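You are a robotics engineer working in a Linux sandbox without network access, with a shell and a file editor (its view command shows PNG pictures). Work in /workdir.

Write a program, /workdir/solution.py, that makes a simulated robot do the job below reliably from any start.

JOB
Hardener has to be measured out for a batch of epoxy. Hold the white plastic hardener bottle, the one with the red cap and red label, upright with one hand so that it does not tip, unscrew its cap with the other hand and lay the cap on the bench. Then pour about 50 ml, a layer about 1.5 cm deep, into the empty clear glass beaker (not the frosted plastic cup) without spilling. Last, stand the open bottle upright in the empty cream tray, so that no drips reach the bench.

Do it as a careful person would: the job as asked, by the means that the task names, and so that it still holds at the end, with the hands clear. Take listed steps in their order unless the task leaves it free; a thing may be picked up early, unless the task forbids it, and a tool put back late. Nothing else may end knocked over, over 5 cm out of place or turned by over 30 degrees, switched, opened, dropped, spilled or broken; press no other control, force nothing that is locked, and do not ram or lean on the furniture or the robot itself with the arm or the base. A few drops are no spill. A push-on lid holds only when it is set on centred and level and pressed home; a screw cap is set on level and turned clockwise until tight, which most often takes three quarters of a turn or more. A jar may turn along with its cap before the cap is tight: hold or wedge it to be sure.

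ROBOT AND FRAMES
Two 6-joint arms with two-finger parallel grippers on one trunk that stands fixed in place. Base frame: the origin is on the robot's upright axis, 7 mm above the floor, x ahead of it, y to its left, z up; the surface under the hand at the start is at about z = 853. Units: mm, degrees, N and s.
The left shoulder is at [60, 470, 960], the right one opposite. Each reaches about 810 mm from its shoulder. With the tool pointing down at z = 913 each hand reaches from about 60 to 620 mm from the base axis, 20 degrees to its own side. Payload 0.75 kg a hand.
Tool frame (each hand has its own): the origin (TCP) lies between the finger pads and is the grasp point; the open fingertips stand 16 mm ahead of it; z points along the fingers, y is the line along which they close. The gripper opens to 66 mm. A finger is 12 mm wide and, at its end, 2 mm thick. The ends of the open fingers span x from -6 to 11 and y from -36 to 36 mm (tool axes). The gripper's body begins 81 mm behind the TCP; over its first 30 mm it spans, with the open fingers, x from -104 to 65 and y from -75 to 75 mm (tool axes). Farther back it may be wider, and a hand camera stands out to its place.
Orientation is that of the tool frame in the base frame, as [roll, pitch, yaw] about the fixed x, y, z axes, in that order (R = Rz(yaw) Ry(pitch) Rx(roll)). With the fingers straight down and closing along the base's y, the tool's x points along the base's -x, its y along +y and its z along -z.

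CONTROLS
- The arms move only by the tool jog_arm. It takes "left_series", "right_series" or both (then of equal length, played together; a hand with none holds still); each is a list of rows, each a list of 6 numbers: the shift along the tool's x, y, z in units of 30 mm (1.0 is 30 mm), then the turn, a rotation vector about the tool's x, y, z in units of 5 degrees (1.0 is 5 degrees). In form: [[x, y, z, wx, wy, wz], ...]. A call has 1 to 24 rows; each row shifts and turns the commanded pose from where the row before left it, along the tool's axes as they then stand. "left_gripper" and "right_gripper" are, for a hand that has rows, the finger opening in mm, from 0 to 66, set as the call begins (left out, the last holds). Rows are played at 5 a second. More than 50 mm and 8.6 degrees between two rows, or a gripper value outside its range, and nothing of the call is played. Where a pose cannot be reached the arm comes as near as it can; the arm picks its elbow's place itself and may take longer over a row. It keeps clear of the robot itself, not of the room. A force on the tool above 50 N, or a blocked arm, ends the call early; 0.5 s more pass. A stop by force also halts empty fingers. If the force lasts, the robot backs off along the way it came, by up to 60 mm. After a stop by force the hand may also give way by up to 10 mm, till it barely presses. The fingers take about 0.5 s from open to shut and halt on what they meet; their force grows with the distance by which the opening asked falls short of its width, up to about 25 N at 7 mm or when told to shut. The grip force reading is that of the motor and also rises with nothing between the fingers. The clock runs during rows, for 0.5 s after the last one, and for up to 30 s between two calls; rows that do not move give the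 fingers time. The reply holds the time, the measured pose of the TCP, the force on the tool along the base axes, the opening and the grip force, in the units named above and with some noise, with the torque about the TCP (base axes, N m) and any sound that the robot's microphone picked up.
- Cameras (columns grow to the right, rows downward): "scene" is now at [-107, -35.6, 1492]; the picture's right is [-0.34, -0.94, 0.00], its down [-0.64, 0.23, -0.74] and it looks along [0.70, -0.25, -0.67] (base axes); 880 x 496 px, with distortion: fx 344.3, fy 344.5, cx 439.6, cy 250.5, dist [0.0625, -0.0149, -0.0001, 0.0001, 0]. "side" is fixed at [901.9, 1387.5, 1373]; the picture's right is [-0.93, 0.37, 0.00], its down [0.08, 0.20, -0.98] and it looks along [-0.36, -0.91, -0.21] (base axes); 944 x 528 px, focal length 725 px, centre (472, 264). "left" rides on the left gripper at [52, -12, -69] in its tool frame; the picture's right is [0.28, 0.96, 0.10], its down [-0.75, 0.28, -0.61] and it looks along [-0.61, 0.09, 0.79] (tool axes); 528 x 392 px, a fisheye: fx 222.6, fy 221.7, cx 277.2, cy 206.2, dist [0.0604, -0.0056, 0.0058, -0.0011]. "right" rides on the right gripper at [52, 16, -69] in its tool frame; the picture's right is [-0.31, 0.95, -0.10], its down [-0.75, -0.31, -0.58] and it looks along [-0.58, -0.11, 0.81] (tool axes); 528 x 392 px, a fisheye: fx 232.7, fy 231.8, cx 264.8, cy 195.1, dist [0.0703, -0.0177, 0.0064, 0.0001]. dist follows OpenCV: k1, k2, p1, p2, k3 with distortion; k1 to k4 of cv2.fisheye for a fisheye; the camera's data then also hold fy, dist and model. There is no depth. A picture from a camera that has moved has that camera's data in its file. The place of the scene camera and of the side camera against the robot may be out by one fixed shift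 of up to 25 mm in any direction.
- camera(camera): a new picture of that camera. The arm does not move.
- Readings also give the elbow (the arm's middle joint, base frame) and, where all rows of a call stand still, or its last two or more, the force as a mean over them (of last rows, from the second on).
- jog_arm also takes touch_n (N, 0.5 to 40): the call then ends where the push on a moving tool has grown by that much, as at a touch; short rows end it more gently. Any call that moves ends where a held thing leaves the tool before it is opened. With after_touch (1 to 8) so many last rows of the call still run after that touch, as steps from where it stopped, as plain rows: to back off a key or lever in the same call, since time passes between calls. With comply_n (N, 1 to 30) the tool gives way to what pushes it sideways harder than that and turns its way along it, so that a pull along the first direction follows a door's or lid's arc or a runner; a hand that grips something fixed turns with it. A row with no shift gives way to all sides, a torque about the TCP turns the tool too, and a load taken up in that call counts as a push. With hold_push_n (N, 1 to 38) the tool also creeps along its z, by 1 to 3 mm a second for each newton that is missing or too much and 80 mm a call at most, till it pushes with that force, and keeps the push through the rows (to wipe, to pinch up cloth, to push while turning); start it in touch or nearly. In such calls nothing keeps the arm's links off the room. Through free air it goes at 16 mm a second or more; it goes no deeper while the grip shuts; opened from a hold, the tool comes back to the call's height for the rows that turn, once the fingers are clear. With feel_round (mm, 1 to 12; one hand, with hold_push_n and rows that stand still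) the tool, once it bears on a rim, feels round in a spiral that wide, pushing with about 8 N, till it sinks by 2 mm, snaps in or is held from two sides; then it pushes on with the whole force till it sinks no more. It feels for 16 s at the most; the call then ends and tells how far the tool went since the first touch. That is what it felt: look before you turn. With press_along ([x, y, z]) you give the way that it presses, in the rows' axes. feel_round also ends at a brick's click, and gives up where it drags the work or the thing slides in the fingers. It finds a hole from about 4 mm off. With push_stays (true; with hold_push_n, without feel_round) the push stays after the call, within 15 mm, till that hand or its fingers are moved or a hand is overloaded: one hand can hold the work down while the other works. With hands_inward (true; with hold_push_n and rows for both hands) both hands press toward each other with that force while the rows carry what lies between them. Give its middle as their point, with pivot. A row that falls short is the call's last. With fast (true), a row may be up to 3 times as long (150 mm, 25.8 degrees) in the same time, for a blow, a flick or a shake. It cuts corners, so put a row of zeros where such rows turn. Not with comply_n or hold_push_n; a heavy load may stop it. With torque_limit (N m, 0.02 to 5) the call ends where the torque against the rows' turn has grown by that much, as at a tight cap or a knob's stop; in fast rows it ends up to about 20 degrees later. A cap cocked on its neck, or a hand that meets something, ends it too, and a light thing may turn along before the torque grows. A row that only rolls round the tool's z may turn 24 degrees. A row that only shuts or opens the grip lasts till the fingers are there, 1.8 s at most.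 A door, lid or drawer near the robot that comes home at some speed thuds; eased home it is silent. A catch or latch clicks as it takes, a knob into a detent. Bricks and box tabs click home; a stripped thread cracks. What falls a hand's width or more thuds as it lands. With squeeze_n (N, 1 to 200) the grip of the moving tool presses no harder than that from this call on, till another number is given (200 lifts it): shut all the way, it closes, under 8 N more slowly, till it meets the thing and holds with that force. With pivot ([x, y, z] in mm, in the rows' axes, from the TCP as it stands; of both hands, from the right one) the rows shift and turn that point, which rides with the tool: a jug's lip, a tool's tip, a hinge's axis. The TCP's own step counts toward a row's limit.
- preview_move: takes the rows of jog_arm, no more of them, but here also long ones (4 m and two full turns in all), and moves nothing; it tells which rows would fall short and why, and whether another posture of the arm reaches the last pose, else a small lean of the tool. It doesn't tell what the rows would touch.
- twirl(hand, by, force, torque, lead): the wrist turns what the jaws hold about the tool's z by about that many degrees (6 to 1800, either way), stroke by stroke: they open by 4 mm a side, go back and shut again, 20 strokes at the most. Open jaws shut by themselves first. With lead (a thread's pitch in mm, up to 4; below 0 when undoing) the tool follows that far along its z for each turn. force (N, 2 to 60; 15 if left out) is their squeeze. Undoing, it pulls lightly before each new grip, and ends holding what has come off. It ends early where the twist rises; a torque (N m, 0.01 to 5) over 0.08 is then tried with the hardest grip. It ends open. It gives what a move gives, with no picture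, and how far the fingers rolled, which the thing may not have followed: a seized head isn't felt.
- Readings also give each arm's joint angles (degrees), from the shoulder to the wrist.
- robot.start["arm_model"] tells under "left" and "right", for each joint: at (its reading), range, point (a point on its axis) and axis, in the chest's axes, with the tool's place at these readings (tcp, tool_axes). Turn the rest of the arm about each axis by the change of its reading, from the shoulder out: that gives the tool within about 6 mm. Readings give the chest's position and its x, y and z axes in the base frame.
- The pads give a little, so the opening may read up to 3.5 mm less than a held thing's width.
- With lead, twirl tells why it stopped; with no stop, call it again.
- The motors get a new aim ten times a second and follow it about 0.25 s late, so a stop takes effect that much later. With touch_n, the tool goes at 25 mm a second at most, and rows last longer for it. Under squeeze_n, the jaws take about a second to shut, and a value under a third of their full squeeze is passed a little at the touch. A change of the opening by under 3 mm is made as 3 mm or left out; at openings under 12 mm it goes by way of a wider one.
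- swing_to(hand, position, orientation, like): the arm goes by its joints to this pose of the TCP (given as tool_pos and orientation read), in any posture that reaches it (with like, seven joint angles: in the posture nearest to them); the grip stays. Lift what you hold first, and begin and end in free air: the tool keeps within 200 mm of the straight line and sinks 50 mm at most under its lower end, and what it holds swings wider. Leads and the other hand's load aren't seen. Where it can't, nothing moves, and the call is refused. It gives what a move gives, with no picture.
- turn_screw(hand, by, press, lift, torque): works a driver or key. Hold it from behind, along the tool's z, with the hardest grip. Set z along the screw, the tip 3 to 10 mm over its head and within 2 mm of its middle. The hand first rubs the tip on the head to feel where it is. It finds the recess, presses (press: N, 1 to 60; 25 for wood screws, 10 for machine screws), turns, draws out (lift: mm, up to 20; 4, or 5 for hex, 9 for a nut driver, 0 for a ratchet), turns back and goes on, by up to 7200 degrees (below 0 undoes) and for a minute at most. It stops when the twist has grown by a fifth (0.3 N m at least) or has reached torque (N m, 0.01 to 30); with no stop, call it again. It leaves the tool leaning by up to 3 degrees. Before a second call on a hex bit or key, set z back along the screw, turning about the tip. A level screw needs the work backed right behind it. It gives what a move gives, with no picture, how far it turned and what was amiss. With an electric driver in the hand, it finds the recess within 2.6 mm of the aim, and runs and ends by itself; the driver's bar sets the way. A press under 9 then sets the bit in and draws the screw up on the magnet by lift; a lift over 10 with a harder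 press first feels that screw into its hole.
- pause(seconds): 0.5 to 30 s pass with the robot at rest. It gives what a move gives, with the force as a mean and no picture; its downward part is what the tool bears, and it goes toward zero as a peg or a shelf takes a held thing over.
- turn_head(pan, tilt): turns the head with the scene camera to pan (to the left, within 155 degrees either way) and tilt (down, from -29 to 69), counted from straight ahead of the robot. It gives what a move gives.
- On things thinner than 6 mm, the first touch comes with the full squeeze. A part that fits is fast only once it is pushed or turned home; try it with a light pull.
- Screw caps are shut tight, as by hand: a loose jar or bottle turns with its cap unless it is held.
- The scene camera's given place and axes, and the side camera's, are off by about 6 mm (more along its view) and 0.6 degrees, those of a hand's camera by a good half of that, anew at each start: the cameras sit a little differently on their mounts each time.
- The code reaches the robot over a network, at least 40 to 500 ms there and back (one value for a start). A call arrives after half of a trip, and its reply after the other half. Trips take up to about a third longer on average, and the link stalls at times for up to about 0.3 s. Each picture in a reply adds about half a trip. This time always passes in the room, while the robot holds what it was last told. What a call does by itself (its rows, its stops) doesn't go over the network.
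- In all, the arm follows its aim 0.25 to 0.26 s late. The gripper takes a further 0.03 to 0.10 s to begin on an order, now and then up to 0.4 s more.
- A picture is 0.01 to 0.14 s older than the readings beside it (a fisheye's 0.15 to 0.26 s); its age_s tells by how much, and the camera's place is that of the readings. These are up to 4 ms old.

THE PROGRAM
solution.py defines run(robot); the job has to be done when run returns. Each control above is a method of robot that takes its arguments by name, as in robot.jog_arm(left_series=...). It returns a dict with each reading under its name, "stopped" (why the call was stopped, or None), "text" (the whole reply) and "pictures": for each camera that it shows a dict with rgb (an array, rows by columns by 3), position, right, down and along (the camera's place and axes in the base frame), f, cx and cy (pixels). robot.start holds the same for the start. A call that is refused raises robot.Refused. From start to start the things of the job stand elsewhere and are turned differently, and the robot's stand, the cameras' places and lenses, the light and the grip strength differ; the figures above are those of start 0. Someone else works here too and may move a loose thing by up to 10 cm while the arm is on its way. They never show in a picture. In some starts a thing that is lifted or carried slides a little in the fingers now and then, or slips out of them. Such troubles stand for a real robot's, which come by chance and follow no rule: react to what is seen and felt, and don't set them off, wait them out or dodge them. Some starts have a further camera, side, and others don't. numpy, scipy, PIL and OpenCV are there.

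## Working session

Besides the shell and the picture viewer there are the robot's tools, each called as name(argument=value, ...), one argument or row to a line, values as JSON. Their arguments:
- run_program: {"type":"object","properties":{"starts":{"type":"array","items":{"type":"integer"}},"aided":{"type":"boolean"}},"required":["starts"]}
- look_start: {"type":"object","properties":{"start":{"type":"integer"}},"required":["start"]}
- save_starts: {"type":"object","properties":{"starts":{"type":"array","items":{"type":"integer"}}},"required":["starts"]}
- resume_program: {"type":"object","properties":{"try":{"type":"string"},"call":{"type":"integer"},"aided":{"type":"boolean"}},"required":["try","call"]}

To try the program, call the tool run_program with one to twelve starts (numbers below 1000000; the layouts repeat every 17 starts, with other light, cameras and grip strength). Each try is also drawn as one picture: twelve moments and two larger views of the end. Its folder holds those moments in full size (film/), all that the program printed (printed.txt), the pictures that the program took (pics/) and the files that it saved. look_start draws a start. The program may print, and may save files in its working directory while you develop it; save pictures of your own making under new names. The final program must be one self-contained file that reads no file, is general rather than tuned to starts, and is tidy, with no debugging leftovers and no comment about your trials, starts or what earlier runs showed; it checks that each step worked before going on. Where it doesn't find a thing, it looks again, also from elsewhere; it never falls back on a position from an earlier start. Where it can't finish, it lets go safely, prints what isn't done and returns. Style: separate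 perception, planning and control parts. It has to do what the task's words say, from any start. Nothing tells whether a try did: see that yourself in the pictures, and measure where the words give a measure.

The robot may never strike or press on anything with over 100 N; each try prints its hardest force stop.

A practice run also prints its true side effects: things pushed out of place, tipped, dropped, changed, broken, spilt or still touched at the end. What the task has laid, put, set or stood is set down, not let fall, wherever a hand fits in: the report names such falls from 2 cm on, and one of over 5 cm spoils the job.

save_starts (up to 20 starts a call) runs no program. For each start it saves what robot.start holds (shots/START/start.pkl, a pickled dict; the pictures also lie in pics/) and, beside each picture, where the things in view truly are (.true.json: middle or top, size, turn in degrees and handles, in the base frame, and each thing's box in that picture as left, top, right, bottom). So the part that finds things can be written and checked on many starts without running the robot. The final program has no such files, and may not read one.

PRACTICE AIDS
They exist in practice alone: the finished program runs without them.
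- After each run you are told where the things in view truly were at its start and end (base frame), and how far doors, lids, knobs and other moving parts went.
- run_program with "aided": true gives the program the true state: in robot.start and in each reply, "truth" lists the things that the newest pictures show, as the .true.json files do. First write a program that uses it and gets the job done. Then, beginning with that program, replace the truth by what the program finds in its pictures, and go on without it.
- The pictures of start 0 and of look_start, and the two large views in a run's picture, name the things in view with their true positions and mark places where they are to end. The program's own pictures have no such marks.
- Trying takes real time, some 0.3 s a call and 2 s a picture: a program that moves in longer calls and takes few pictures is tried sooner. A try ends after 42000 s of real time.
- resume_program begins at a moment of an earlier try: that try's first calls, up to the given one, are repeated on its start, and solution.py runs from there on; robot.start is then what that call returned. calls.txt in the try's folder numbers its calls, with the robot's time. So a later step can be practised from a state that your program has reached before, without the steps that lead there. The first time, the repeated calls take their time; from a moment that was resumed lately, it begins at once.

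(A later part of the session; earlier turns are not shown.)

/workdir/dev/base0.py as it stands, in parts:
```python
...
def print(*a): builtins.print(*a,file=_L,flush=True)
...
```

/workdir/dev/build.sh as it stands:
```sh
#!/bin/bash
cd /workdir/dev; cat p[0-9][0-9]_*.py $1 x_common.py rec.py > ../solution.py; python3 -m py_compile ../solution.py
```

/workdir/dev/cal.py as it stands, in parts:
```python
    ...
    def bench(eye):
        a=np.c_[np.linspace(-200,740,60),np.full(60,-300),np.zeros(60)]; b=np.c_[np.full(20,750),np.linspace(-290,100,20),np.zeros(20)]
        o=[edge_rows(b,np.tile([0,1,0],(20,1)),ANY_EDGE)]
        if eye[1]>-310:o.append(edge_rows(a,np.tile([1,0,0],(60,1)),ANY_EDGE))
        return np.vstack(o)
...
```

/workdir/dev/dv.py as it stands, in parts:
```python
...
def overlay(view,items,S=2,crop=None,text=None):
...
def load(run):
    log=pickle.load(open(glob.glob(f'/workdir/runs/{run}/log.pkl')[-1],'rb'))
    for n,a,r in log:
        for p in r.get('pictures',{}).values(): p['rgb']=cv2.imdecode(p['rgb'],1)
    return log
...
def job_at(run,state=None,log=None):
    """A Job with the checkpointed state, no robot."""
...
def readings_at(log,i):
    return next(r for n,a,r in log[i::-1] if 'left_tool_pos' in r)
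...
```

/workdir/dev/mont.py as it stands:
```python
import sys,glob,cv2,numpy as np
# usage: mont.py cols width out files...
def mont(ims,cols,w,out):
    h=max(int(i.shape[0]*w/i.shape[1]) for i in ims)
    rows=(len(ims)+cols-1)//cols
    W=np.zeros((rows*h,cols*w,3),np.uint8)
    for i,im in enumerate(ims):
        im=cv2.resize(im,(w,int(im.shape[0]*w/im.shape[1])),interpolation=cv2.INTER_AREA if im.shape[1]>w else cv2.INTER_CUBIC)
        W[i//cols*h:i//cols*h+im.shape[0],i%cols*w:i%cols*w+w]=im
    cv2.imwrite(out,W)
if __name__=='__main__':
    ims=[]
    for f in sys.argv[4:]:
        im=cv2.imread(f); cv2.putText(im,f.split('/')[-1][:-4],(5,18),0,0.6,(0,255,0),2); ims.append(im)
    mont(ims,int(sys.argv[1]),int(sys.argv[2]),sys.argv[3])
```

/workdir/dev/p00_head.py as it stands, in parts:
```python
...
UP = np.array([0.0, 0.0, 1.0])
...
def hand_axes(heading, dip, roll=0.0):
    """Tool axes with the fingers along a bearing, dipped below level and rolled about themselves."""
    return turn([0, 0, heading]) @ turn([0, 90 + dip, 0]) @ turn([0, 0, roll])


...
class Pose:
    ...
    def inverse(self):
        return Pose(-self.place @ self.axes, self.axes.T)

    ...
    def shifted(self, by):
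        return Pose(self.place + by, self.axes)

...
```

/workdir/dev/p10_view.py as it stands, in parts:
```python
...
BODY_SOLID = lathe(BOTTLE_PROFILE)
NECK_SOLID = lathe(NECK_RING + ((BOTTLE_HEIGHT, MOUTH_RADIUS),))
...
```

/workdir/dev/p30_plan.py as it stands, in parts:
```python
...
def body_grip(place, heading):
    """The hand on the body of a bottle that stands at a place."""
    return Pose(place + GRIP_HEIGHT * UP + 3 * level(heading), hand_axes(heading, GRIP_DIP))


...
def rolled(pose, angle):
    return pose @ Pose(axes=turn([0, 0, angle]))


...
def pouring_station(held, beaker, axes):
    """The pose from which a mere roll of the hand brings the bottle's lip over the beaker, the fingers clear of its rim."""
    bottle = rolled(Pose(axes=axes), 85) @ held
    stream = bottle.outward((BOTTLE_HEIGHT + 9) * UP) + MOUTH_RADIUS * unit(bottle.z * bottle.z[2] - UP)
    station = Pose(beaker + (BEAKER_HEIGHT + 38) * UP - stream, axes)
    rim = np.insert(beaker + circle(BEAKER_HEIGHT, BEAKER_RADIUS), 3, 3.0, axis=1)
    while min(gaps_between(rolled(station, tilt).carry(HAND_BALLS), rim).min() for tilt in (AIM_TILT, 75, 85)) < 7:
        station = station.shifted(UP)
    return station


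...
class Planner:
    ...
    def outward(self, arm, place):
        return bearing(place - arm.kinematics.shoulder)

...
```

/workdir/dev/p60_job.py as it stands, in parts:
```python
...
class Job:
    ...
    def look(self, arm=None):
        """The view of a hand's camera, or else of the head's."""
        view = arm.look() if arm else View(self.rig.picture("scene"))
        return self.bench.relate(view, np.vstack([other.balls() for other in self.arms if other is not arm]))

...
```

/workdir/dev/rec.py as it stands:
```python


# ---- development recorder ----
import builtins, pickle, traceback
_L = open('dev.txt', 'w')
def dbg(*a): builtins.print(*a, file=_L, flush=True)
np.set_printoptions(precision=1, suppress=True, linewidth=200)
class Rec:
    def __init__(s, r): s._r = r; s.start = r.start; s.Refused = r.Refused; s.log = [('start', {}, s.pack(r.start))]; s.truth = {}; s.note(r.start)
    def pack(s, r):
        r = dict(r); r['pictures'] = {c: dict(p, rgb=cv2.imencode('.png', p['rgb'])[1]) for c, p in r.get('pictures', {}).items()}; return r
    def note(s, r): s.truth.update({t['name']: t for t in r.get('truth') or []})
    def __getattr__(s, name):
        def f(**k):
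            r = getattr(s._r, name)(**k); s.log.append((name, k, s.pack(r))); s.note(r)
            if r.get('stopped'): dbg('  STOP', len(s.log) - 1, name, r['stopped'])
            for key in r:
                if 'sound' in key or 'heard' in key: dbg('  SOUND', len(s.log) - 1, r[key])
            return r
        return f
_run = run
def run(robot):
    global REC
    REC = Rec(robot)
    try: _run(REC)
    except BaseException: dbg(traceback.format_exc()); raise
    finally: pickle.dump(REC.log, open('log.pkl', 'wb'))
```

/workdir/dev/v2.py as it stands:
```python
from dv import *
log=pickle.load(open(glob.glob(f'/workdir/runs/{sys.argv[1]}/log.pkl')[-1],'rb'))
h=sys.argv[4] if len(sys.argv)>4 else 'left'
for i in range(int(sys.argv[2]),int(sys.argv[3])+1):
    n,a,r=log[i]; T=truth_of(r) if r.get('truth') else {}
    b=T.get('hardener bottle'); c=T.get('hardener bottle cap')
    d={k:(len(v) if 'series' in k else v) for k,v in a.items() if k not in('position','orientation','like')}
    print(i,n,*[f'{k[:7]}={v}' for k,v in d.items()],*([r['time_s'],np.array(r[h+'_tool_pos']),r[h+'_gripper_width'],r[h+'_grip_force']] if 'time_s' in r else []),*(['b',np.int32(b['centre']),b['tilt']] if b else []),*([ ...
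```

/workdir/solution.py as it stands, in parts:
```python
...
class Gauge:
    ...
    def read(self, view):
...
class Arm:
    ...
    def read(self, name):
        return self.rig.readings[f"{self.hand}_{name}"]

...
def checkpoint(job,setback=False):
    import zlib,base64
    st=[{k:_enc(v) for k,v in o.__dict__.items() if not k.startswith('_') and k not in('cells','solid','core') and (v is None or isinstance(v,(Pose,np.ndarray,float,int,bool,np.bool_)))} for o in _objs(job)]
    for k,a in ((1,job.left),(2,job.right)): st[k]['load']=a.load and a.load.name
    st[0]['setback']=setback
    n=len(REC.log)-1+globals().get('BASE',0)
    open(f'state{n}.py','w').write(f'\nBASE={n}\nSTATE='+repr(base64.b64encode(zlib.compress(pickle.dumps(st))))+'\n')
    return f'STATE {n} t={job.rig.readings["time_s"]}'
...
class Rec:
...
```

```bash
cd /workdir/dev; sed -i 's/for tilt in (AIM_TILT, 75, 85)) < 7:/for tilt in (AIM_TILT, 75, 85)) < 14:/' p30_plan.py; cat > /tmp/c.py <<'E'
import sys; sys.path.insert(0,'/workdir/dev')
from dv import *
F=np.array([[x,s*y,z] for s in(-1,1) for z,y,xs in ((16,30,(-2,9)),(0,36.5,(-6,12.5)),(-19,45,(-13,16)),(-38,53,(-20,20)),(-60,62,(-25,25))) for x in np.linspace(*xs,4)])
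for gh in (-12,0,12,20):
    held=body_grip(gh*UP,0).inverse(); axes=hand_axes(0,10); st=pouring_station(held,np.zeros(3),axes)
    def clear(P): return np.hypot(np.clip(np.hypot(P[:,0],P[:,1])-38,0,None),np.clip(P[:,2]-94,0,None)).min()
    print(gh,st.place,[(a,round(clear(rolled(st.shifted(h*UP),a).outward(F))),round(clear((rolled(st.shifted(h*UP),a)@held).outward(np.vstack([BODY_SOLID,NECK_SOLID]))))) for h,a in ((75,0),(22,50),(22,65),(0,65),(0,70),(0,80),(0,90),(0,103))], 'lip', [ (rolled(st,a)@held).outward(148*UP).round().tolist() for a in (75,85,103)])
E
python3 /tmp/c.py; ./build.sh
```

```text
-12 [ 16.8  86.5 136. ] [(0, 104, 52), (50, 37, 62), (65, 35, 52), (65, 18, 30), (70, 20, 28), (80, 27, 23), (90, 35, 21), (103, 47, 14)] lip [[4.0, 13.0, 158.0], [2.0, 10.0, 145.0], [-2.0, 12.0, 122.0]]
0 [ 14.9  74.7 151.3] [(0, 119, 51), (50, 42, 69), (65, 45, 61), (65, 26, 40), (70, 24, 38), (80, 24, 35), (90, 28, 33), (103, 38, 31)] lip [[4.0, 12.0, 170.0], [2.0, 10.0, 159.0], [-2.0, 12.0, 140.0]]
12 [ 13.   62.9 158.7] [(0, 126, 46), (50, 44, 68), (65, 47, 63), (65, 28, 41), (70, 28, 40), (80, 25, 40), (90, 25, 40), (103, 31, 41)] lip [[3.0, 12.0, 174.0], [2.0, 10.0, 165.0], [-1.0, 12.0, 149.0]]
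20 [ 11.8  55.1 161.6] [(0, 129, 41), (50, 45, 66), (65, 47, 62), (65, 28, 41), (70, 28, 40), (80, 27, 41), (90, 25, 42), (103, 28, 45)] lip [[3.0, 12.0, 175.0], [2.0, 10.0, 167.0], [-1.0, 11.0, 154.0]]
```

```bash
cd /workdir/dev; sed -i 's/for tilt in (AIM_TILT, 75, 85)) < 14:/for tilt in (AIM_TILT, 75, 85)) < 10:/' p30_plan.py; python3 /tmp/c.py; ./build.sh
```

```text
-12 [ 16.8  86.5 136. ] [(0, 104, 52), (50, 37, 62), (65, 35, 52), (65, 18, 30), (70, 20, 28), (80, 27, 23), (90, 35, 21), (103, 47, 14)] lip [[4.0, 13.0, 158.0], [2.0, 10.0, 145.0], [-2.0, 12.0, 122.0]]
0 [ 14.9  74.7 144.3] [(0, 112, 44), (50, 37, 62), (65, 39, 54), (65, 19, 33), (70, 18, 31), (80, 19, 29), (90, 26, 27), (103, 36, 24)] lip [[4.0, 12.0, 163.0], [2.0, 10.0, 152.0], [-2.0, 12.0, 133.0]]
12 [ 13.   62.9 153.7] [(0, 121, 41), (50, 40, 63), (65, 43, 58), (65, 24, 37), (70, 23, 36), (80, 21, 35), (90, 22, 35), (103, 29, 36)] lip [[3.0, 12.0, 169.0], [2.0, 10.0, 160.0], [-1.0, 12.0, 144.0]]
20 [ 11.8  55.1 156.6] [(0, 124, 36), (50, 41, 61), (65, 43, 58), (65, 24, 36), (70, 24, 36), (80, 22, 36), (90, 21, 37), (103, 25, 40)] lip [[3.0, 12.0, 170.0], [2.0, 10.0, 162.0], [-1.0, 11.0, 149.0]]
```

run_program(
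  starts=[46,50,51,52],
  aided=true,
)

```text
start 46: the program ran to its end; ended at 307 s after 239 calls; force stops 0; side effects: none; picture: runs/012_start46/film.png
truly, at the start (base frame, mm): hardener bottle middle [455.0, -71.0, 925.0], turned 87.0 degrees; resin bench top [590.0, 327.0, 851.0], turned -84.0 degrees; lab beaker middle [429.0, 24.0, 898.0], turned -105.0 degrees; finished tray middle [654.0, 129.0, 861.0], turned 101.0 degrees; hardener bottle cap middle [455.0, -71.0, 994.0], turned 87.0 degrees; mushroom print middle [551.0, 274.0, 875.0], turned -2.0 degrees
truly, at the end (base frame, mm): hardener bottle middle [649.0, 142.0, 929.0], turned 146.0 degrees; resin bench top [590.0, 327.0, 851.0], turned -84.0 degrees; lab beaker middle [429.0, 24.0, 898.0], turned -105.0 degrees; finished tray middle [654.0, 129.0, 861.0], turned 101.0 degrees; hardener bottle cap middle [368.0, -273.0, 859.0], turned -110.0 degrees; robot print middle [587.0, 447.0, 879.0], turned -54.0 degrees; serpent print middle [578.0, 346.0, 880.0], turned -84.0 degrees; mushroom print middle [551.0, 274.0, 875.0], turned -2.0 degrees; owl print middle [578.0, 527.0, 881.0], turned -84.0 degrees
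truly, parts that move: glove drawer slides from 0 (shut) to 330 (open) mm: 0 at the start, 0 to 0 on the way, 0 at the end; ultrasonic cleaner start key slides from 0 (shut) to 3 (open) mm: -0 at the start, -0 to -0 on the way, -0 at the end; ultrasonic cleaner power switch turns from -12 (shut) to 12 (open) degrees: -12 at the start, -12 to -12 on the way, -12 at the end; curing box power switch turns from -12 (shut) to 12 (open) degrees: -12 at the start, -12 to -12 on the way, -12 at the end; curing box door turns from 0 (shut) to 110 (open) degrees: 0 at the start, 0 to 0 on the way, 0 at the end; curing box start key slides from 0 (shut) to 3 (open) mm: -0 at the start, -0 to -0 on the way, -0 at the end; ultrasonic cleaner lid turns from 0 (shut) to 100 (open) degrees: -0 at the start, -0 to -0 on the way, -0 at the end; curing box timer dial turns from 0 (shut) to 120 (open) degrees: 0 at the start, 0 to 0 on the way, 0 at the end
Done. The hardener stands 13.5 mm deep.

start 50: the program ran to its end; ended at 542 s after 361 calls; force stops 0; side effects: none; picture: runs/012_start50/film.png
truly, at the start (base frame, mm): hardener bottle middle [353.0, -129.0, 926.0], turned -89.0 degrees; resin bench top [564.0, 378.0, 852.0], turned -91.0 degrees; lab beaker middle [300.0, 208.0, 899.0], turned -35.0 degrees; finished tray middle [588.0, 156.0, 862.0], turned -62.0 degrees; hardener bottle cap middle [353.0, -129.0, 996.0], turned -8.0 degrees; measuring cup middle [556.0, -182.0, 889.0], turned -91.0 degrees; sponge middle [523.0, -82.0, 866.0]; fresh carbon cartridge middle [564.0, -323.0, 917.0], turned -91.0 degrees; airbrush cup middle [550.0, -12.0, 866.0], turned -130.0 degrees; brass nozzle block middle [588.0, -53.0, 866.0], turned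 -91.0 degrees
truly, at the end (base frame, mm): hardener bottle middle [337.0, 339.0, 926.0], turned -5.0 degrees; resin bench top [564.0, 378.0, 852.0], turned -91.0 degrees; lab beaker middle [306.0, 118.0, 899.0], turned -35.0 degrees; finished tray middle [588.0, 156.0, 862.0], turned -62.0 degrees; hardener bottle cap middle [374.0, -269.0, 860.0], turned 156.0 degrees; serpent print middle [508.0, 396.0, 881.0], turned -126.0 degrees; fresh carbon cartridge middle [564.0, -323.0, 917.0], turned -91.0 degrees; robot print middle [576.0, 497.0, 879.0], turned -61.0 degrees; mushroom print middle [590.0, 327.0, 875.0], turned 12.0 degrees
truly, parts that move: print drawer slides from 0 (shut) to 330 (open) mm: 0 at the start, 0 to 0 on the way, 0 at the end; glove drawer slides from 0 (shut) to 330 (open) mm: 0 at the start, 0 to 0 on the way, 0 at the end; ultrasonic cleaner start key slides from 0 (shut) to 3 (open) mm: -0 at the start, -0 to -0 on the way, -0 at the end; fume filter speed dial turns from 0 (shut) to 120 (open) degrees: 0 at the start, 0 to 0 on the way, 0 at the end; fume filter door turns from 0 (shut) to 110 (open) degrees: 0 at the start, 0 to 0 on the way, 0 at the end; ultrasonic cleaner power switch turns from -12 (shut) to 12 (open) degrees: -12 at the start, -12 to -12 on the way, -12 at the end; curing box door turns from 0 (shut) to 110 (open) degrees: 0 at the start, 0 to 0 on the way, 0 at the end; curing box power switch turns from -12 (shut) to 12 (open) degrees: -12 at the start, -12 to -12 on the way, -12 at the end
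Setback: the beaker is not to be seen
Setback: the bottle does not show where the left hand should have it
Setback: the bottle does not show where the left hand should have it
Setback: the bottle does not show where the left hand should have it
Setback: the bottle does not show where the left hand should have it
Setback: the bottle does not show where the left hand should have it
Setback: the bottle does not show where the left hand should have it
Setback: the bottle does not show where the left hand should have it
Not done: the bottle does not stand in the tray. The hardener stands 14.2 mm deep.

start 51: the program ran to its end; ended at 318 s after 290 calls; force stops 0; side effects: none; picture: runs/012_start51/film.png
truly, at the start (base frame, mm): hardener bottle middle [365.0, -132.0, 927.0], turned 24.0 degrees; resin bench top [524.0, 284.0, 853.0], turned -90.0 degrees; lab beaker middle [365.0, 122.0, 900.0], turned -163.0 degrees; finished tray middle [544.0, 81.0, 863.0], turned 58.0 degrees; hardener bottle cap middle [365.0, -132.0, 996.0], turned 24.0 degrees; sponge middle [489.0, -176.0, 867.0]; measuring cup middle [524.0, -276.0, 890.0], turned -90.0 degrees; mushroom print middle [479.0, 203.0, 876.0], turned -1.0 degrees; brass nozzle block middle [554.0, -146.0, 867.0], turned -90.0 degrees; serpent print middle [466.0, 294.0, 882.0], turned -51.0 degrees; fresh carbon cartridge middle [534.0, -416.0, 918.0], turned -90.0 degrees; airbrush cup middle [587.0, -87.0, 867.0], turned -91.0 degrees; curing box door middle [667.0, 226.0, 1037.0], turned to 0.0 degrees (shut 0.0, open 110.0); glove drawer middle [378.0, -211.0, 717.0], slid to 0.0 (shut 0.0, open 330.0)
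truly, at the end (base frame, mm): hardener bottle middle [540.0, 85.0, 931.0], turned 39.0 degrees; resin bench top [524.0, 284.0, 853.0], turned -90.0 degrees; lab beaker middle [365.0, 122.0, 900.0], turned -163.0 degrees; finished tray middle [544.0, 81.0, 863.0], turned 58.0 degrees; hardener bottle cap middle [381.0, -272.0, 861.0], turned -179.0 degrees; fresh carbon cartridge middle [534.0, -416.0, 918.0], turned -90.0 degrees; serpent print middle [466.0, 294.0, 882.0], turned -51.0 degrees; measuring cup middle [524.0, -276.0, 890.0], turned -90.0 degrees; robot print middle [534.0, 404.0, 880.0], turned -60.0 degrees; mushroom print middle [479.0, 203.0, 876.0], turned -1.0 degrees; owl print middle [534.0, 484.0, 883.0], turned -90.0 degrees; sponge middle [489.0, -176.0, 867.0]; tower print middle [529.0, 616.0, 885.0], turned -10.0 degrees
truly, parts that move: curing box door turns from 0 (shut) to 110 (open) degrees: 0 at the start, 0 to 0 on the way, 0 at the end; glove drawer slides from 0 (shut) to 330 (open) mm: 0 at the start, 0 to 0 on the way, 0 at the end; print drawer slides from 0 (shut) to 330 (open) mm: 0 at the start, 0 to 0 on the way, 0 at the end; ultrasonic cleaner start key slides from 0 (shut) to 3 (open) mm: -0 at the start, -0 to -0 on the way, -0 at the end; ultrasonic cleaner power switch turns from -12 (shut) to 12 (open) degrees: -12 at the start, -12 to -12 on the way, -12 at the end; curing box power switch turns from -12 (shut) to 12 (open) degrees: -12 at the start, -12 to -12 on the way, -12 at the end; fume filter speed dial turns from 0 (shut) to 120 (open) degrees: 0 at the start, 0 to 0 on the way, 0 at the end; fume filter door turns from 0 (shut) to 110 (open) degrees: 0 at the start, 0 to 0 on the way, 0 at the end
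Setback: the left hand was stopped: stopped in row 15 (left hand): the held thing left the tool; the commanded pose is now the measured one
Done. The hardener stands 14.8 mm deep.

start 52: the program ran to its end; ended at 358 s after 213 calls; force stops 0; side effects: none; picture: runs/012_start52/film.png
truly, at the start (base frame, mm): hardener bottle middle [438.0, -144.0, 930.0], turned -87.0 degrees; resin bench top [562.0, 442.0, 856.0], turned -91.0 degrees; lab beaker middle [392.0, 157.0, 904.0], turned 54.0 degrees; finished tray middle [590.0, 205.0, 866.0], turned -114.0 degrees; hardener bottle cap middle [438.0, -144.0, 1000.0], turned -87.0 degrees; measuring cup middle [534.0, -138.0, 894.0], turned -147.0 degrees; sponge middle [522.0, -18.0, 871.0]; fresh carbon cartridge middle [564.0, -258.0, 921.0], turned -91.0 degrees
truly, at the end (base frame, mm): hardener bottle middle [587.0, 200.0, 934.0], turned -60.0 degrees; resin bench top [562.0, 442.0, 856.0], turned -91.0 degrees; lab beaker middle [392.0, 157.0, 904.0], turned 54.0 degrees; finished tray middle [590.0, 205.0, 866.0], turned -114.0 degrees; hardener bottle cap middle [361.0, -279.0, 864.0], turned 81.0 degrees; mushroom print middle [519.0, 369.0, 880.0], turned -44.0 degrees; serpent print middle [552.0, 462.0, 886.0], turned -91.0 degrees; fresh carbon cartridge middle [564.0, -258.0, 921.0], turned -91.0 degrees; robot print middle [573.0, 561.0, 884.0], turned -61.0 degrees
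truly, parts that move: glove drawer slides from 0 (shut) to 330 (open) mm: 0 at the start, 0 to 0 on the way, 0 at the end; fume filter door turns from 0 (shut) to 110 (open) degrees: 0 at the start, 0 to 0 on the way, 0 at the end; ultrasonic cleaner start key slides from 0 (shut) to 3 (open) mm: -0 at the start, -0 to -0 on the way, -0 at the end; fume filter speed dial turns from 0 (shut) to 120 (open) degrees: 0 at the start, 0 to 0 on the way, 0 at the end; ultrasonic cleaner power switch turns from -12 (shut) to 12 (open) degrees: -12 at the start, -12 to -12 on the way, -12 at the end; curing box power switch turns from -12 (shut) to 12 (open) degrees: -12 at the start, -12 to -12 on the way, -12 at the end; curing box door turns from 0 (shut) to 110 (open) degrees: 0 at the start, 0 to 0 on the way, 0 at the end; curing box start key slides from 0 (shut) to 3 (open) mm: -0 at the start, -0 to -0 on the way, -0 at the end
Done. The hardener stands 14.0 mm deep.
```

```bash
cd /workdir/dev; ./lg 012_start50 190 | grep -v "stroke" | sed -n 1,125p
```

```text
# None
 learn left 0.37 moved [13. -3.6 -0.1] [ 1.5 -1. 2.3] chi 1.4
 learn right 0.42 moved [ 16.9 -20.3 6.5] [-0. -0.2 -1.6] chi 2
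# STATE 8 t=7.8 | T b [353 -129 926] yaw -89 tilt 0 foot 852 cap [353 -129 996] -8 0
 plan to work on the bottle 0.1
 plan to hold the bottle 0.1
 learn left 0.66 moved [1.3 3.1 3.2] [ 0.4 -0.2 -0.3] chi 1
 learn left 0.58 moved [-0.4 -4.4 -6. ] [-1.2 -0.6 -0.1] chi 2.6
 learn left 0.49 moved [ 0.3 -1. -0.5] [-0.3 -0.2 0.1] chi 2.2
 learn left 0.44 moved [-0.3 0. -1.7] [-0.4 -0.3 0. ] chi 2.6
 learn left 0.41 moved [ 0.5 -0.9 -0.1] [0.2 0.3 0.1] chi 1.6
 inspect bottle 0.44 tcp in thing [ 2.4 -2.4 83.5] axis [-56.4 0.4 -9.9] slid [-1.1 0.3 0.2] 0.5
held 55.9 | T b [353 -129 926] yaw -89 tilt 0 foot 851 cap [353 -129 996] -8 0
 plan to the cap 3.5
 learn right 0.59 moved [-1.5 12.6 -1.2] [ 0.1 -0.7 0.2] chi 3
 learn right 0.76 moved [ 0.2 1.9 -0.7] [-0.3 -0.2 -0. ] chi 1.9
 learn right 0.74 moved [ 0.1 0.1 -0.3] [-0.1 -0. -0. ] chi 1.3
 learn right 0.7 moved [ 0.2 -0.2 -0. ] [-0. 0.1 -0.1] chi 0.9
 inspect bottle 0.39 tcp in thing [ 2.3 -2.5 83.2] axis [-56.5 0.2 -9.8] slid [-0.1 -0. -0.3] 0.2
lift [ 0.5 0.7 35.6] [0.1 0.2 0.2] 34.1 | T b [353 -130 926] yaw -89 tilt 1 foot 851 cap [353 -130 1034] 173 1
# STATE 60 t=106.8
 plan to put the cap down 1.4
 plan to carry the cap 3.2
 inspect cap 0.82 tcp in thing [ 1.1 -0.5 19. ] axis [ -0.9 -0.4 -57.3] slid [ 1.1 -0.4 1. ] 0.5
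carried [ 391.3 -277.1 1028. ] [ 0.3 -0. -1. ] [ 31.6 2.3 90.5 1.3 87.5 -119.1] | T b [353 -130 926] yaw -89 tilt 1 foot 851 cap [372 -270 1033] 156 1
set down cap [ 393.8 -276.4 855. ] | T b [353 -130 926] yaw -89 tilt 1 foot 851 cap [374 -269 860] 156 1
left cap [ 390.5 -279.1 855. ] | T b [353 -130 926] yaw -89 tilt 1 foot 851 cap [374 -269 860] 156 0
# STATE 79 t=140.3
 plan to the beaker 2.3
 plan to watch the beaker 4.4
 inspect bottle 0.34 tcp in thing [ 1.9 -1.3 83.3] axis [-56.8 -0. -7.6] slid [-0.3 1.1 0.1] 2.2
carried [372.2 247.4 989.4] [-0.5 0.4 -3.3] [-23.7 -25.7 142.9 58.3 -25.9 -51.3] | T b [359 248 1062] yaw -83 tilt 1 foot 987 cap [374 -269 860] 156 0
 learn right 0.79 moved [-3.5 3.2 3.1] [-0.2 -0.2 -0.3] chi 2.8
SETBACK 99 the beaker is not to be seen | T b [359 249 1062] yaw -83 tilt 1 foot 987 cap [374 -269 860] 156 0
# STATE 98 t=169.8
 plan to the beaker 2.5
 plan to watch the beaker 4.6
 inspect bottle 0.43 tcp in thing [ 1.1 -2.2 83.7] axis [-56.8 1.4 -7.5] slid [-0.9 -0.9 0.4] 1.4
carried [357.5 174.2 990.1] [ 0. 0. -1.5] [-60.9 -15.8 136.4 -68. -39.4 54.6] | T b [345 182 1064] yaw -60 tilt 2 foot 988 cap [374 -269 860] 156 0
 learn right 0.71 moved [ 0.1 -0.3 -2.1] [-0.2 -0.1 -0.4] chi 2.2
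 learn right 0.52 moved [ 0.7 -2.7 -0.2] [0.6 0.2 0.6] chi 0.7
 learn right 0.29 moved [ 1.2 0.9 -0.2] [-0.8 0.8 0. ] chi 1.9
 inspect bottle 0.4 tcp in thing [ 0.1 -2. 82.1] axis [-56.7 1.2 -8. ] slid [-1. 0.2 -1.6] 0.5
 learn left 0.47 moved [1.7 3.9 5.1] [-0.3 -2.6 -3.4] chi 2.3
aim [ 1.2 1.8 58.8] rel [ 44.1 72.6 219. ] | T b [349 190 1069] yaw -59 tilt 49 foot 989 cap [374 -269 860] 156 0 rel [ 44.6 70.9 217. ]
 inspect bottle 0.42 tcp in thing [ 0.3 -1.7 83.2] axis [-56.8 1.7 -7.5] slid [0.3 0.3 1.1] 0.7
 learn left 0.45 moved [-5.3 1.7 0.7] [ 1.4 -0.5 -0.2] chi 2.4
aim [-4.9 2. 0.1] rel [ 36.6 73.2 160.4] | T b [344 191 1011] yaw -56 tilt 49 foot 931 cap [374 -269 860] 156 0 rel [ 39.6 71.9 159. ]
GAUGE 126
 inspect bottle 0.42 tcp in thing [ 0.8 -2.4 84. ] axis [-56.8 2.1 -7. ] slid [ 0.5 -0.7 0.8] 0.7
 learn left 0.47 moved [ 0.3 -1. 2.6] [ 1.2 -0.3 -1.3] chi 3
aim [-5. 1.7 20.7] rel [ 36.6 74.1 162.5] | T b [344 192 1012] yaw -51 tilt 63 foot 941 cap [374 -269 860] 156 0 rel [ 39.6 72.9 160. ]
 inspect bottle 0.42 tcp in thing [ 0.4 -1.9 83. ] axis [-56.8 1.7 -7.4] slid [-0.5 0.4 -0.9] 0.6
 learn left 0.46 moved [-1.3 1. -1.3] [-1.2 0.7 0.3] chi 2.6
aim [-2.4 -0.3 -0.4] rel [ 39.6 71.8 139.6] | T b [347 190 991] yaw -51 tilt 61 foot 918 cap [374 -269 860] 156 0 rel [ 42.6 70.9 139. ]
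POURED 14.25 83.61803379527099
# STATE 203 t=285.6
 plan to the tray 4.2
 plan to watch the tray 6.5
 learn right 0.82 moved [-1.6 3.2 3. ] [-0.4 -0.2 -0. ] chi 2
 inspect bottle 0.44 tcp in thing [ 0.3 -2.3 82.7] axis [-56.7 1.6 -8.3] slid [-0.1 -0.4 -0.3] 0.9
carried [603.2 151.7 900.6] [-1.8 -0.3 -3.7] [-46.7 43.7 71. -94.3 -67.9 72.2] | T b [588 162 960] yaw -12 tilt 3 foot 884 cap [374 -269 860] 156 0 intray [-5.3 2.8 34. ]
 inspect bottle 0.42 tcp in thing [ 0.5 -2.3 82.9] axis [-56.7 1.3 -8.4] slid [0.3 0. 0.1] 0.2
 learn left 0 moved [ 1.6 13.2 -14.2] [-0.4 2.9 4.3] chi 0
SETBACK 215 the bottle does not show where the left hand should have it | T b [588 162 960] yaw -12 tilt 3 foot 884 cap [374 -269 860] 156 0 intray [-5.3 2.8 34. ]
# STATE 214 t=295.9
 plan to put the bottle down 3.1
 plan to carry the bottle 1
 inspect bottle 0.39 tcp in thing [ 0.9 -2.4 83.6] axis [-56.8 1.7 -7.5] slid [ 0.4 -0.1 0.7] 1
carried [361.4 331.2 976.1] [-0.1 0.6 -2.2] [ -62.4 -9.3 132.8 -103.1 -85.2 61.2] | T b [343 332 1047] yaw -6 tilt 3 foot 971 cap [374 -269 860] 156 0
 plan to the tray 4
 plan to watch the tray 6.5
 learn right 0.83 moved [ 0.1 -0.1 0.3] [-0.1 -0. 0. ] chi 1.8
 inspect bottle 0.41 tcp in thing [ 1.1 -2.5 84.2] axis [-56.8 2.1 -7. ] slid [ 0.3 -0.1 0.6] 0.6
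carried [603.8 150.6 900.3] [ 0.2 0.5 -3.1] [-46.4 43.8 70.6 -94.3 -67.7 72.5] | T b [591 163 961] yaw -12 tilt 3 foot 885 cap [374 -269 860] 156 0 intray [-4.8 5.9 35. ]
 inspect bottle 0.41 tcp in thing [ 0.4 -2. 83.1] axis [-56.8 1.6 -7.7] slid [-0.7 0.4 -1.1] 0.8
 learn left 0 moved [ 1.5 13.4 -14.4] [-0.4 2.9 4.3] chi 0
SETBACK 235 the bottle does not show where the left hand should have it | T b [591 163 961] yaw -12 tilt 3 foot 885 cap [374 -269 860] 156 0 intray [-4.8 5.9 35. ]
# STATE 234 t=328.2
 plan to put the bottle down 3.2
 plan to carry the bottle 1
 inspect bottle 0.4 tcp in thing [ 1. -2.5 83.7] axis [-56.8 1.7 -7.6] slid [ 0.7 -0.5 0.6] 0.2
carried [364.1 351.4 976.3] [ 0.3 -0.1 -2.2] [ -60.1 -10. 134.1 -103.1 -86.5 60.9] | T b [344 352 1047] yaw -3 tilt 4 foot 971 cap [374 -269 860] 156 0
 plan to the tray 3.9
 plan to watch the tray 6.5
 learn right 0.82 moved [ 0. 0.3 -0.1] [-0. -0. 0.] chi 1.6
 inspect bottle 0.41 tcp in thing [ 0.7 -2.3 83.6] axis [-56.7 1.7 -7.8] slid [-0.3 0.2 -0.1] 0.3
carried [603.6 152. 901.9] [-1.4 0.8 -2.2] [-46.5 43.5 71. -94.4 -67.8 72.2] | T b [590 164 962] yaw -12 tilt 3 foot 886 cap [374 -269 860] 156 0 intray [-6.1 5.5 36. ]
 inspect bottle 0.41 tcp in thing [ 0.8 -2.1 83.7] axis [-56.8 1.6 -7.5] slid [0. 0.2 0.2] 0.3
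 learn left 0 moved [ 1.5 13.3 -14.3] [-0.4 2.9 4.3] chi 0
SETBACK 255 the bottle does not show where the left hand should have it | T b [590 164 962] yaw -12 tilt 3 foot 886 cap [374 -269 860] 156 0 intray [-6.1 5.5 36. ]
# STATE 254 t=361
 plan to put the bottle down 3.1
 plan to carry the bottle 0.9
 inspect bottle 0.42 tcp in thing [ 0.9 -2.4 83.7] axis [-56.8 1.6 -7.7] slid [ 0.1 -0.3 -0. ] 0.2
carried [362.9 332.1 976.6] [-0.1 0.2 -2.5] [ -62.4 -9. 132.9 -102.5 -85.7 60.8] | T b [344 333 1048] yaw -6 tilt 3 foot 972 cap [374 -269 860] 156 0
 plan to the tray 3.7
 plan to watch the tray 6.5
 learn right 0.82 moved [-0.3 -0.6 -0.5] [-0.1 0.1 0. ] chi 1.3
 inspect bottle 0.4 tcp in thing [ 1.1 -2.7 83.5] axis [-56.7 1.6 -8.1] slid [ 0.2 -0.2 -0.2] 0.4
carried [603.5 151.6 901.6] [-1. 0.6 -2.6] [-46.5 43.4 71. -94.5 -67.5 72.3] | T b [590 164 961] yaw -12 tilt 3 foot 885 cap [374 -269 860] 156 0 intray [-6.1 5.5 35. ]
 inspect bottle 0.41 tcp in thing [ 0.8 -2.3 83.3] axis [-56.7 1.5 -7.8] slid [-0.3 0.3 -0.2] 0.3
 learn left 0 moved [ 1.6 13.3 -14.3] [-0.4 2.9 4.3] chi 0
SETBACK 275 the bottle does not show where the left hand should have it | T b [590 164 961] yaw -12 tilt 3 foot 885 cap [374 -269 860] 156 0 intray [-6.1 5.5 35. ]
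# STATE 274 t=393.6
 plan to put the bottle down 3.1
 plan to carry the bottle 0.9
 inspect bottle 0.43 tcp in thing [ 2.1 -1.9 83.8] axis [-56.8 0.1 -7.6] slid [1.3 0.4 0.5] 1.4
carried [361.2 332.8 977. ] [-0.8 0.3 -1.7] [ -62.4 -9. 132.7 -102.9 -85.8 61.3] | T b [343 333 1048] yaw -6 tilt 4 foot 972 cap [374 -269 860] 156 0
 plan to the tray 3.9
 plan to watch the tray 6.5
 learn right 0.82 moved [ 0.4 0.9 -0. ] [ 0.2 -0.1 0. ] chi 1.2
 inspect bottle 0.41 tcp in thing [ 2.1 -2.1 84.4] axis [-56.8 -0.2 -7.6] slid [ 0. -0.2 0.6] 0.3
carried [603.6 152.2 901.1] [ 0.2 0.6 -2.3] [-46.3 43.1 71.7 -94.2 -67.1 70.3] | T b [590 165 961] yaw -12 tilt 2 foot 887 cap [374 -269 860] 156 0 intray [-7. 6. 35.]
 inspect bottle 0.39 tcp in thing [ 2. -2. 84.2] axis [-56.8 -0.1 -7.6] slid [-0.1 0.1 -0.2] 0.1
 learn left 0 moved [ 1.4 13.3 -14.4] [-0.4 2.9 4.3] chi 0
SETBACK 295 the bottle does not show where the left hand should have it | T b [590 165 961] yaw -12 tilt 2 foot 887 cap [374 -269 860] 156 0 intray [-7. 6. 35.]
# STATE 294 t=425.7
 plan to put the bottle down 3.1
 plan to carry the bottle 1
 inspect bottle 0.42 tcp in thing [ 2.2 -2.1 83.7] axis [-56.8 0.3 -7.8] slid [ 0.2 -0.1 -0.4] 0.5
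carried [363.7 333.2 977.9] [ 0. 1. -1.5] [ -62. -9.5 133.1 -102.5 -85.5 59.8] | T b [344 335 1049] yaw -6 tilt 2 foot 974 cap [374 -269 860] 156 0
 plan to the tray 3.8
 plan to watch the tray 6.5
 learn right 0.83 moved [ 0.2 0.3 -0. ] [ 0. 0. -0.] chi 1.1
```

```bash
cd /workdir/dev; cat > v7.py <<'E'
from dv import *
run,st=sys.argv[1],int(sys.argv[2])
J,log=job_at(run,st); ims=[]
for i in map(int,sys.argv[3:]):
    J.rig.readings=readings_at(log,i); cam=log[i][1]['camera']; J.rig.picture=lambda c: log[i][2]['pictures'][c]
    v=J.look(None if cam=='scene' else getattr(J,cam))
    items=[(t.shape,t.pose) for t in J.bench.things]+[(a.load.shape,a.load_pose) for a in J.arms if a.carries]
    v.rgb[v.hidden]=v.rgb[v.hidden]*0.6+[0,0,90]; v.hidden[:]=False
    ims.append(overlay(v,items,2,text=f'{i} {cam}'))
mont(ims,2,800,'/tmp/a.png')
E
python3 v2.py 012_start50 206 215; python3 v7.py 012_start50 214 213 214
```

```text
206 camera camera=right b [ 347  180 1054] 1 c [ 374 -269  860] 156.0 0  
207 jog_arm left_se=2 290.7 [ 355.1  183.5 1064.5] 55.7 31.4 b [ 347  180 1055] 1 c [ 374 -269  860] 156.0 0  
208 jog_arm left_se=22 295.9 [595.5 170.2 966.3] 55.7 31.5 b [588 162 960] 3  
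209 camera camera=left b [588 162 960] 3  
210 camera camera=scene b [588 162 960] 3  
211 camera camera=right b [588 162 960] 3  
212 camera camera=left b [588 162 960] 3  
213 camera camera=scene b [588 162 960] 3  
214 camera camera=right b [588 162 960] 3  
215 jog_arm right_s=4 right_g=66.0 squeeze=200 302.2 [595.5 170.2 966.3] 55.7 31.6 b [588 162 960] 3  
```

View /tmp/a.png

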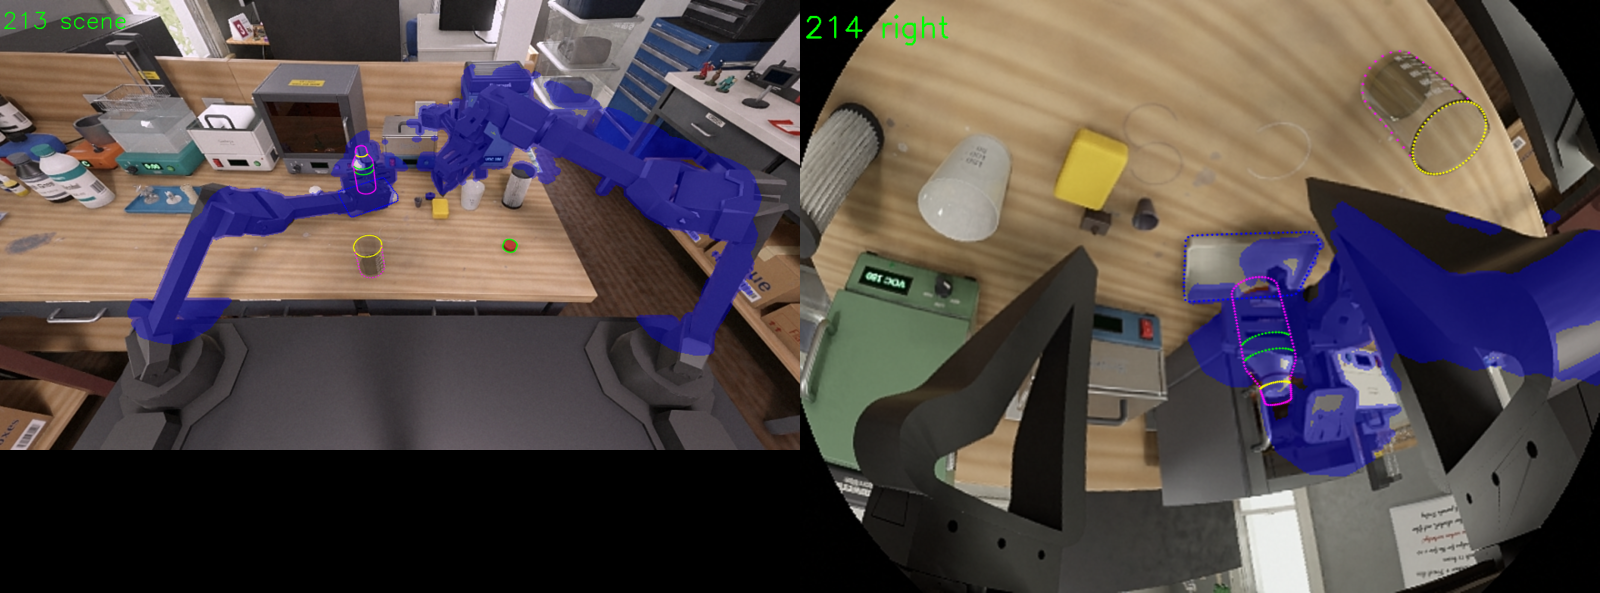

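```bash
cd /workdir/dev; ls ../runs/012_start50 | head -30; cat > rp.py <<'E'
"""Replay a run with the code it ran with; dump the job's state at each call of the named methods."""
import sys,pickle,os,types,cv2,glob,numpy as np
run=sys.argv[1]; d=glob.glob(f'/workdir/runs/{run}')[-1]
log=pickle.load(open(d+'/log.pkl','rb'))
src=open(d+'/solution.py' if os.path.exists(d+'/solution.py') else '/workdir/solution.py').read()
os.makedirs(d+'/replay',exist_ok=True); os.chdir(d+'/replay')
S=types.ModuleType('S'); sys.modules['S']=S; exec(compile(src,'S','exec'),S.__dict__)
def un(r): return dict(r,pictures={c:dict(p,rgb=cv2.imdecode(p['rgb'],1)) for c,p in r.get('pictures',{}).items()})
class R:
    start=un(log[0][2]); i=0
    class Refused(Exception): pass
    def __getattr__(s,n):
        def f(**k):
            s.i+=1; assert log[s.i][0]==n and k.get('camera')==log[s.i][1].get('camera'),(s.i,n,log[s.i][0]); return un(log[s.i][2])
        return f
S.Rec.pack=lambda s,r:None
for m in sys.argv[2:]:
    def wrap(f,m=m):
        def g(self,*a,**k): print(run,m,S.checkpoint(self),flush=True); return f(self,*a,**k)
        return g
    setattr(S.Job,m,wrap(getattr(S.Job,m)))
S.run(R())
E
(for s in 46 50; do python3 rp.py 012_start$s locate_bottle; done > /tmp/r1.txt 2>&1 & for s in 51 52; do python3 rp.py 012_start$s locate_bottle; done > /tmp/r2.txt 2>&1; wait); cat /tmp/r1.txt /tmp/r2.txt
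```

```text
calls.txt
dev.txt
film
film.png
gauge126.pkl
log.pkl
pics
printed.txt
solution.py
state203.py
state214.py
state234.py
state254.py
state274.py
state294.py
state314.py
state334.py
state60.py
state79.py
state8.py
state98.py
012_start46 locate_bottle STATE 124 t=188.4
012_start46 locate_bottle STATE 130 t=193.2
012_start46 locate_bottle STATE 135 t=198.8
012_start46 locate_bottle STATE 141 t=203.2
012_start46 locate_bottle STATE 221 t=279.9
Done. The hardener stands 13.5 mm deep.
Setback: the beaker is not to be seen
012_start50 locate_bottle STATE 117 t=201.8
012_start50 locate_bottle STATE 122 t=206.7
012_start50 locate_bottle STATE 127 t=212.8
012_start50 locate_bottle STATE 132 t=216.8
012_start50 locate_bottle STATE 211 t=295.9
Setback: the bottle does not show where the left hand should have it
012_start50 locate_bottle STATE 231 t=328.2
Setback: the bottle does not show where the left hand should have it
012_start50 locate_bottle STATE 251 t=361.0
Setback: the bottle does not show where the left hand should have it
012_start50 locate_bottle STATE 271 t=393.6
Setback: the bottle does not show where the left hand should have it
012_start50 locate_bottle STATE 291 t=425.7
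Setback: the bottle does not show where the left hand should have it
012_start50 locate_bottle STATE 311 t=458.3
Setback: the bottle does not show where the left hand should have it
012_start50 locate_bottle STATE 331 t=490.9
Setback: the bottle does not show where the left hand should have it
Not done: the bottle does not stand in the tray. The hardener stands 14.2 mm deep.
Setback: the left hand was stopped: stopped in row 15 (left hand): the held thing left the tool; the commanded pose is now the measured one
012_start51 locate_bottle STATE 137 t=195.3
012_start51 locate_bottle STATE 142 t=198.7
012_start51 locate_bottle STATE 147 t=203.3
012_start51 locate_bottle STATE 152 t=206.3
012_start51 locate_bottle STATE 271 t=292.4
Done. The hardener stands 14.8 mm deep.
012_start52 locate_bottle STATE 103 t=202.0
012_start52 locate_bottle STATE 108 t=207.9
012_start52 locate_bottle STATE 113 t=214.2
012_start52 locate_bottle STATE 118 t=220.9
012_start52 locate_bottle STATE 123 t=228.8
012_start52 locate_bottle STATE 128 t=234.2
012_start52 locate_bottle STATE 195 t=322.8
Done. The hardener stands 14.0 mm deep.
```

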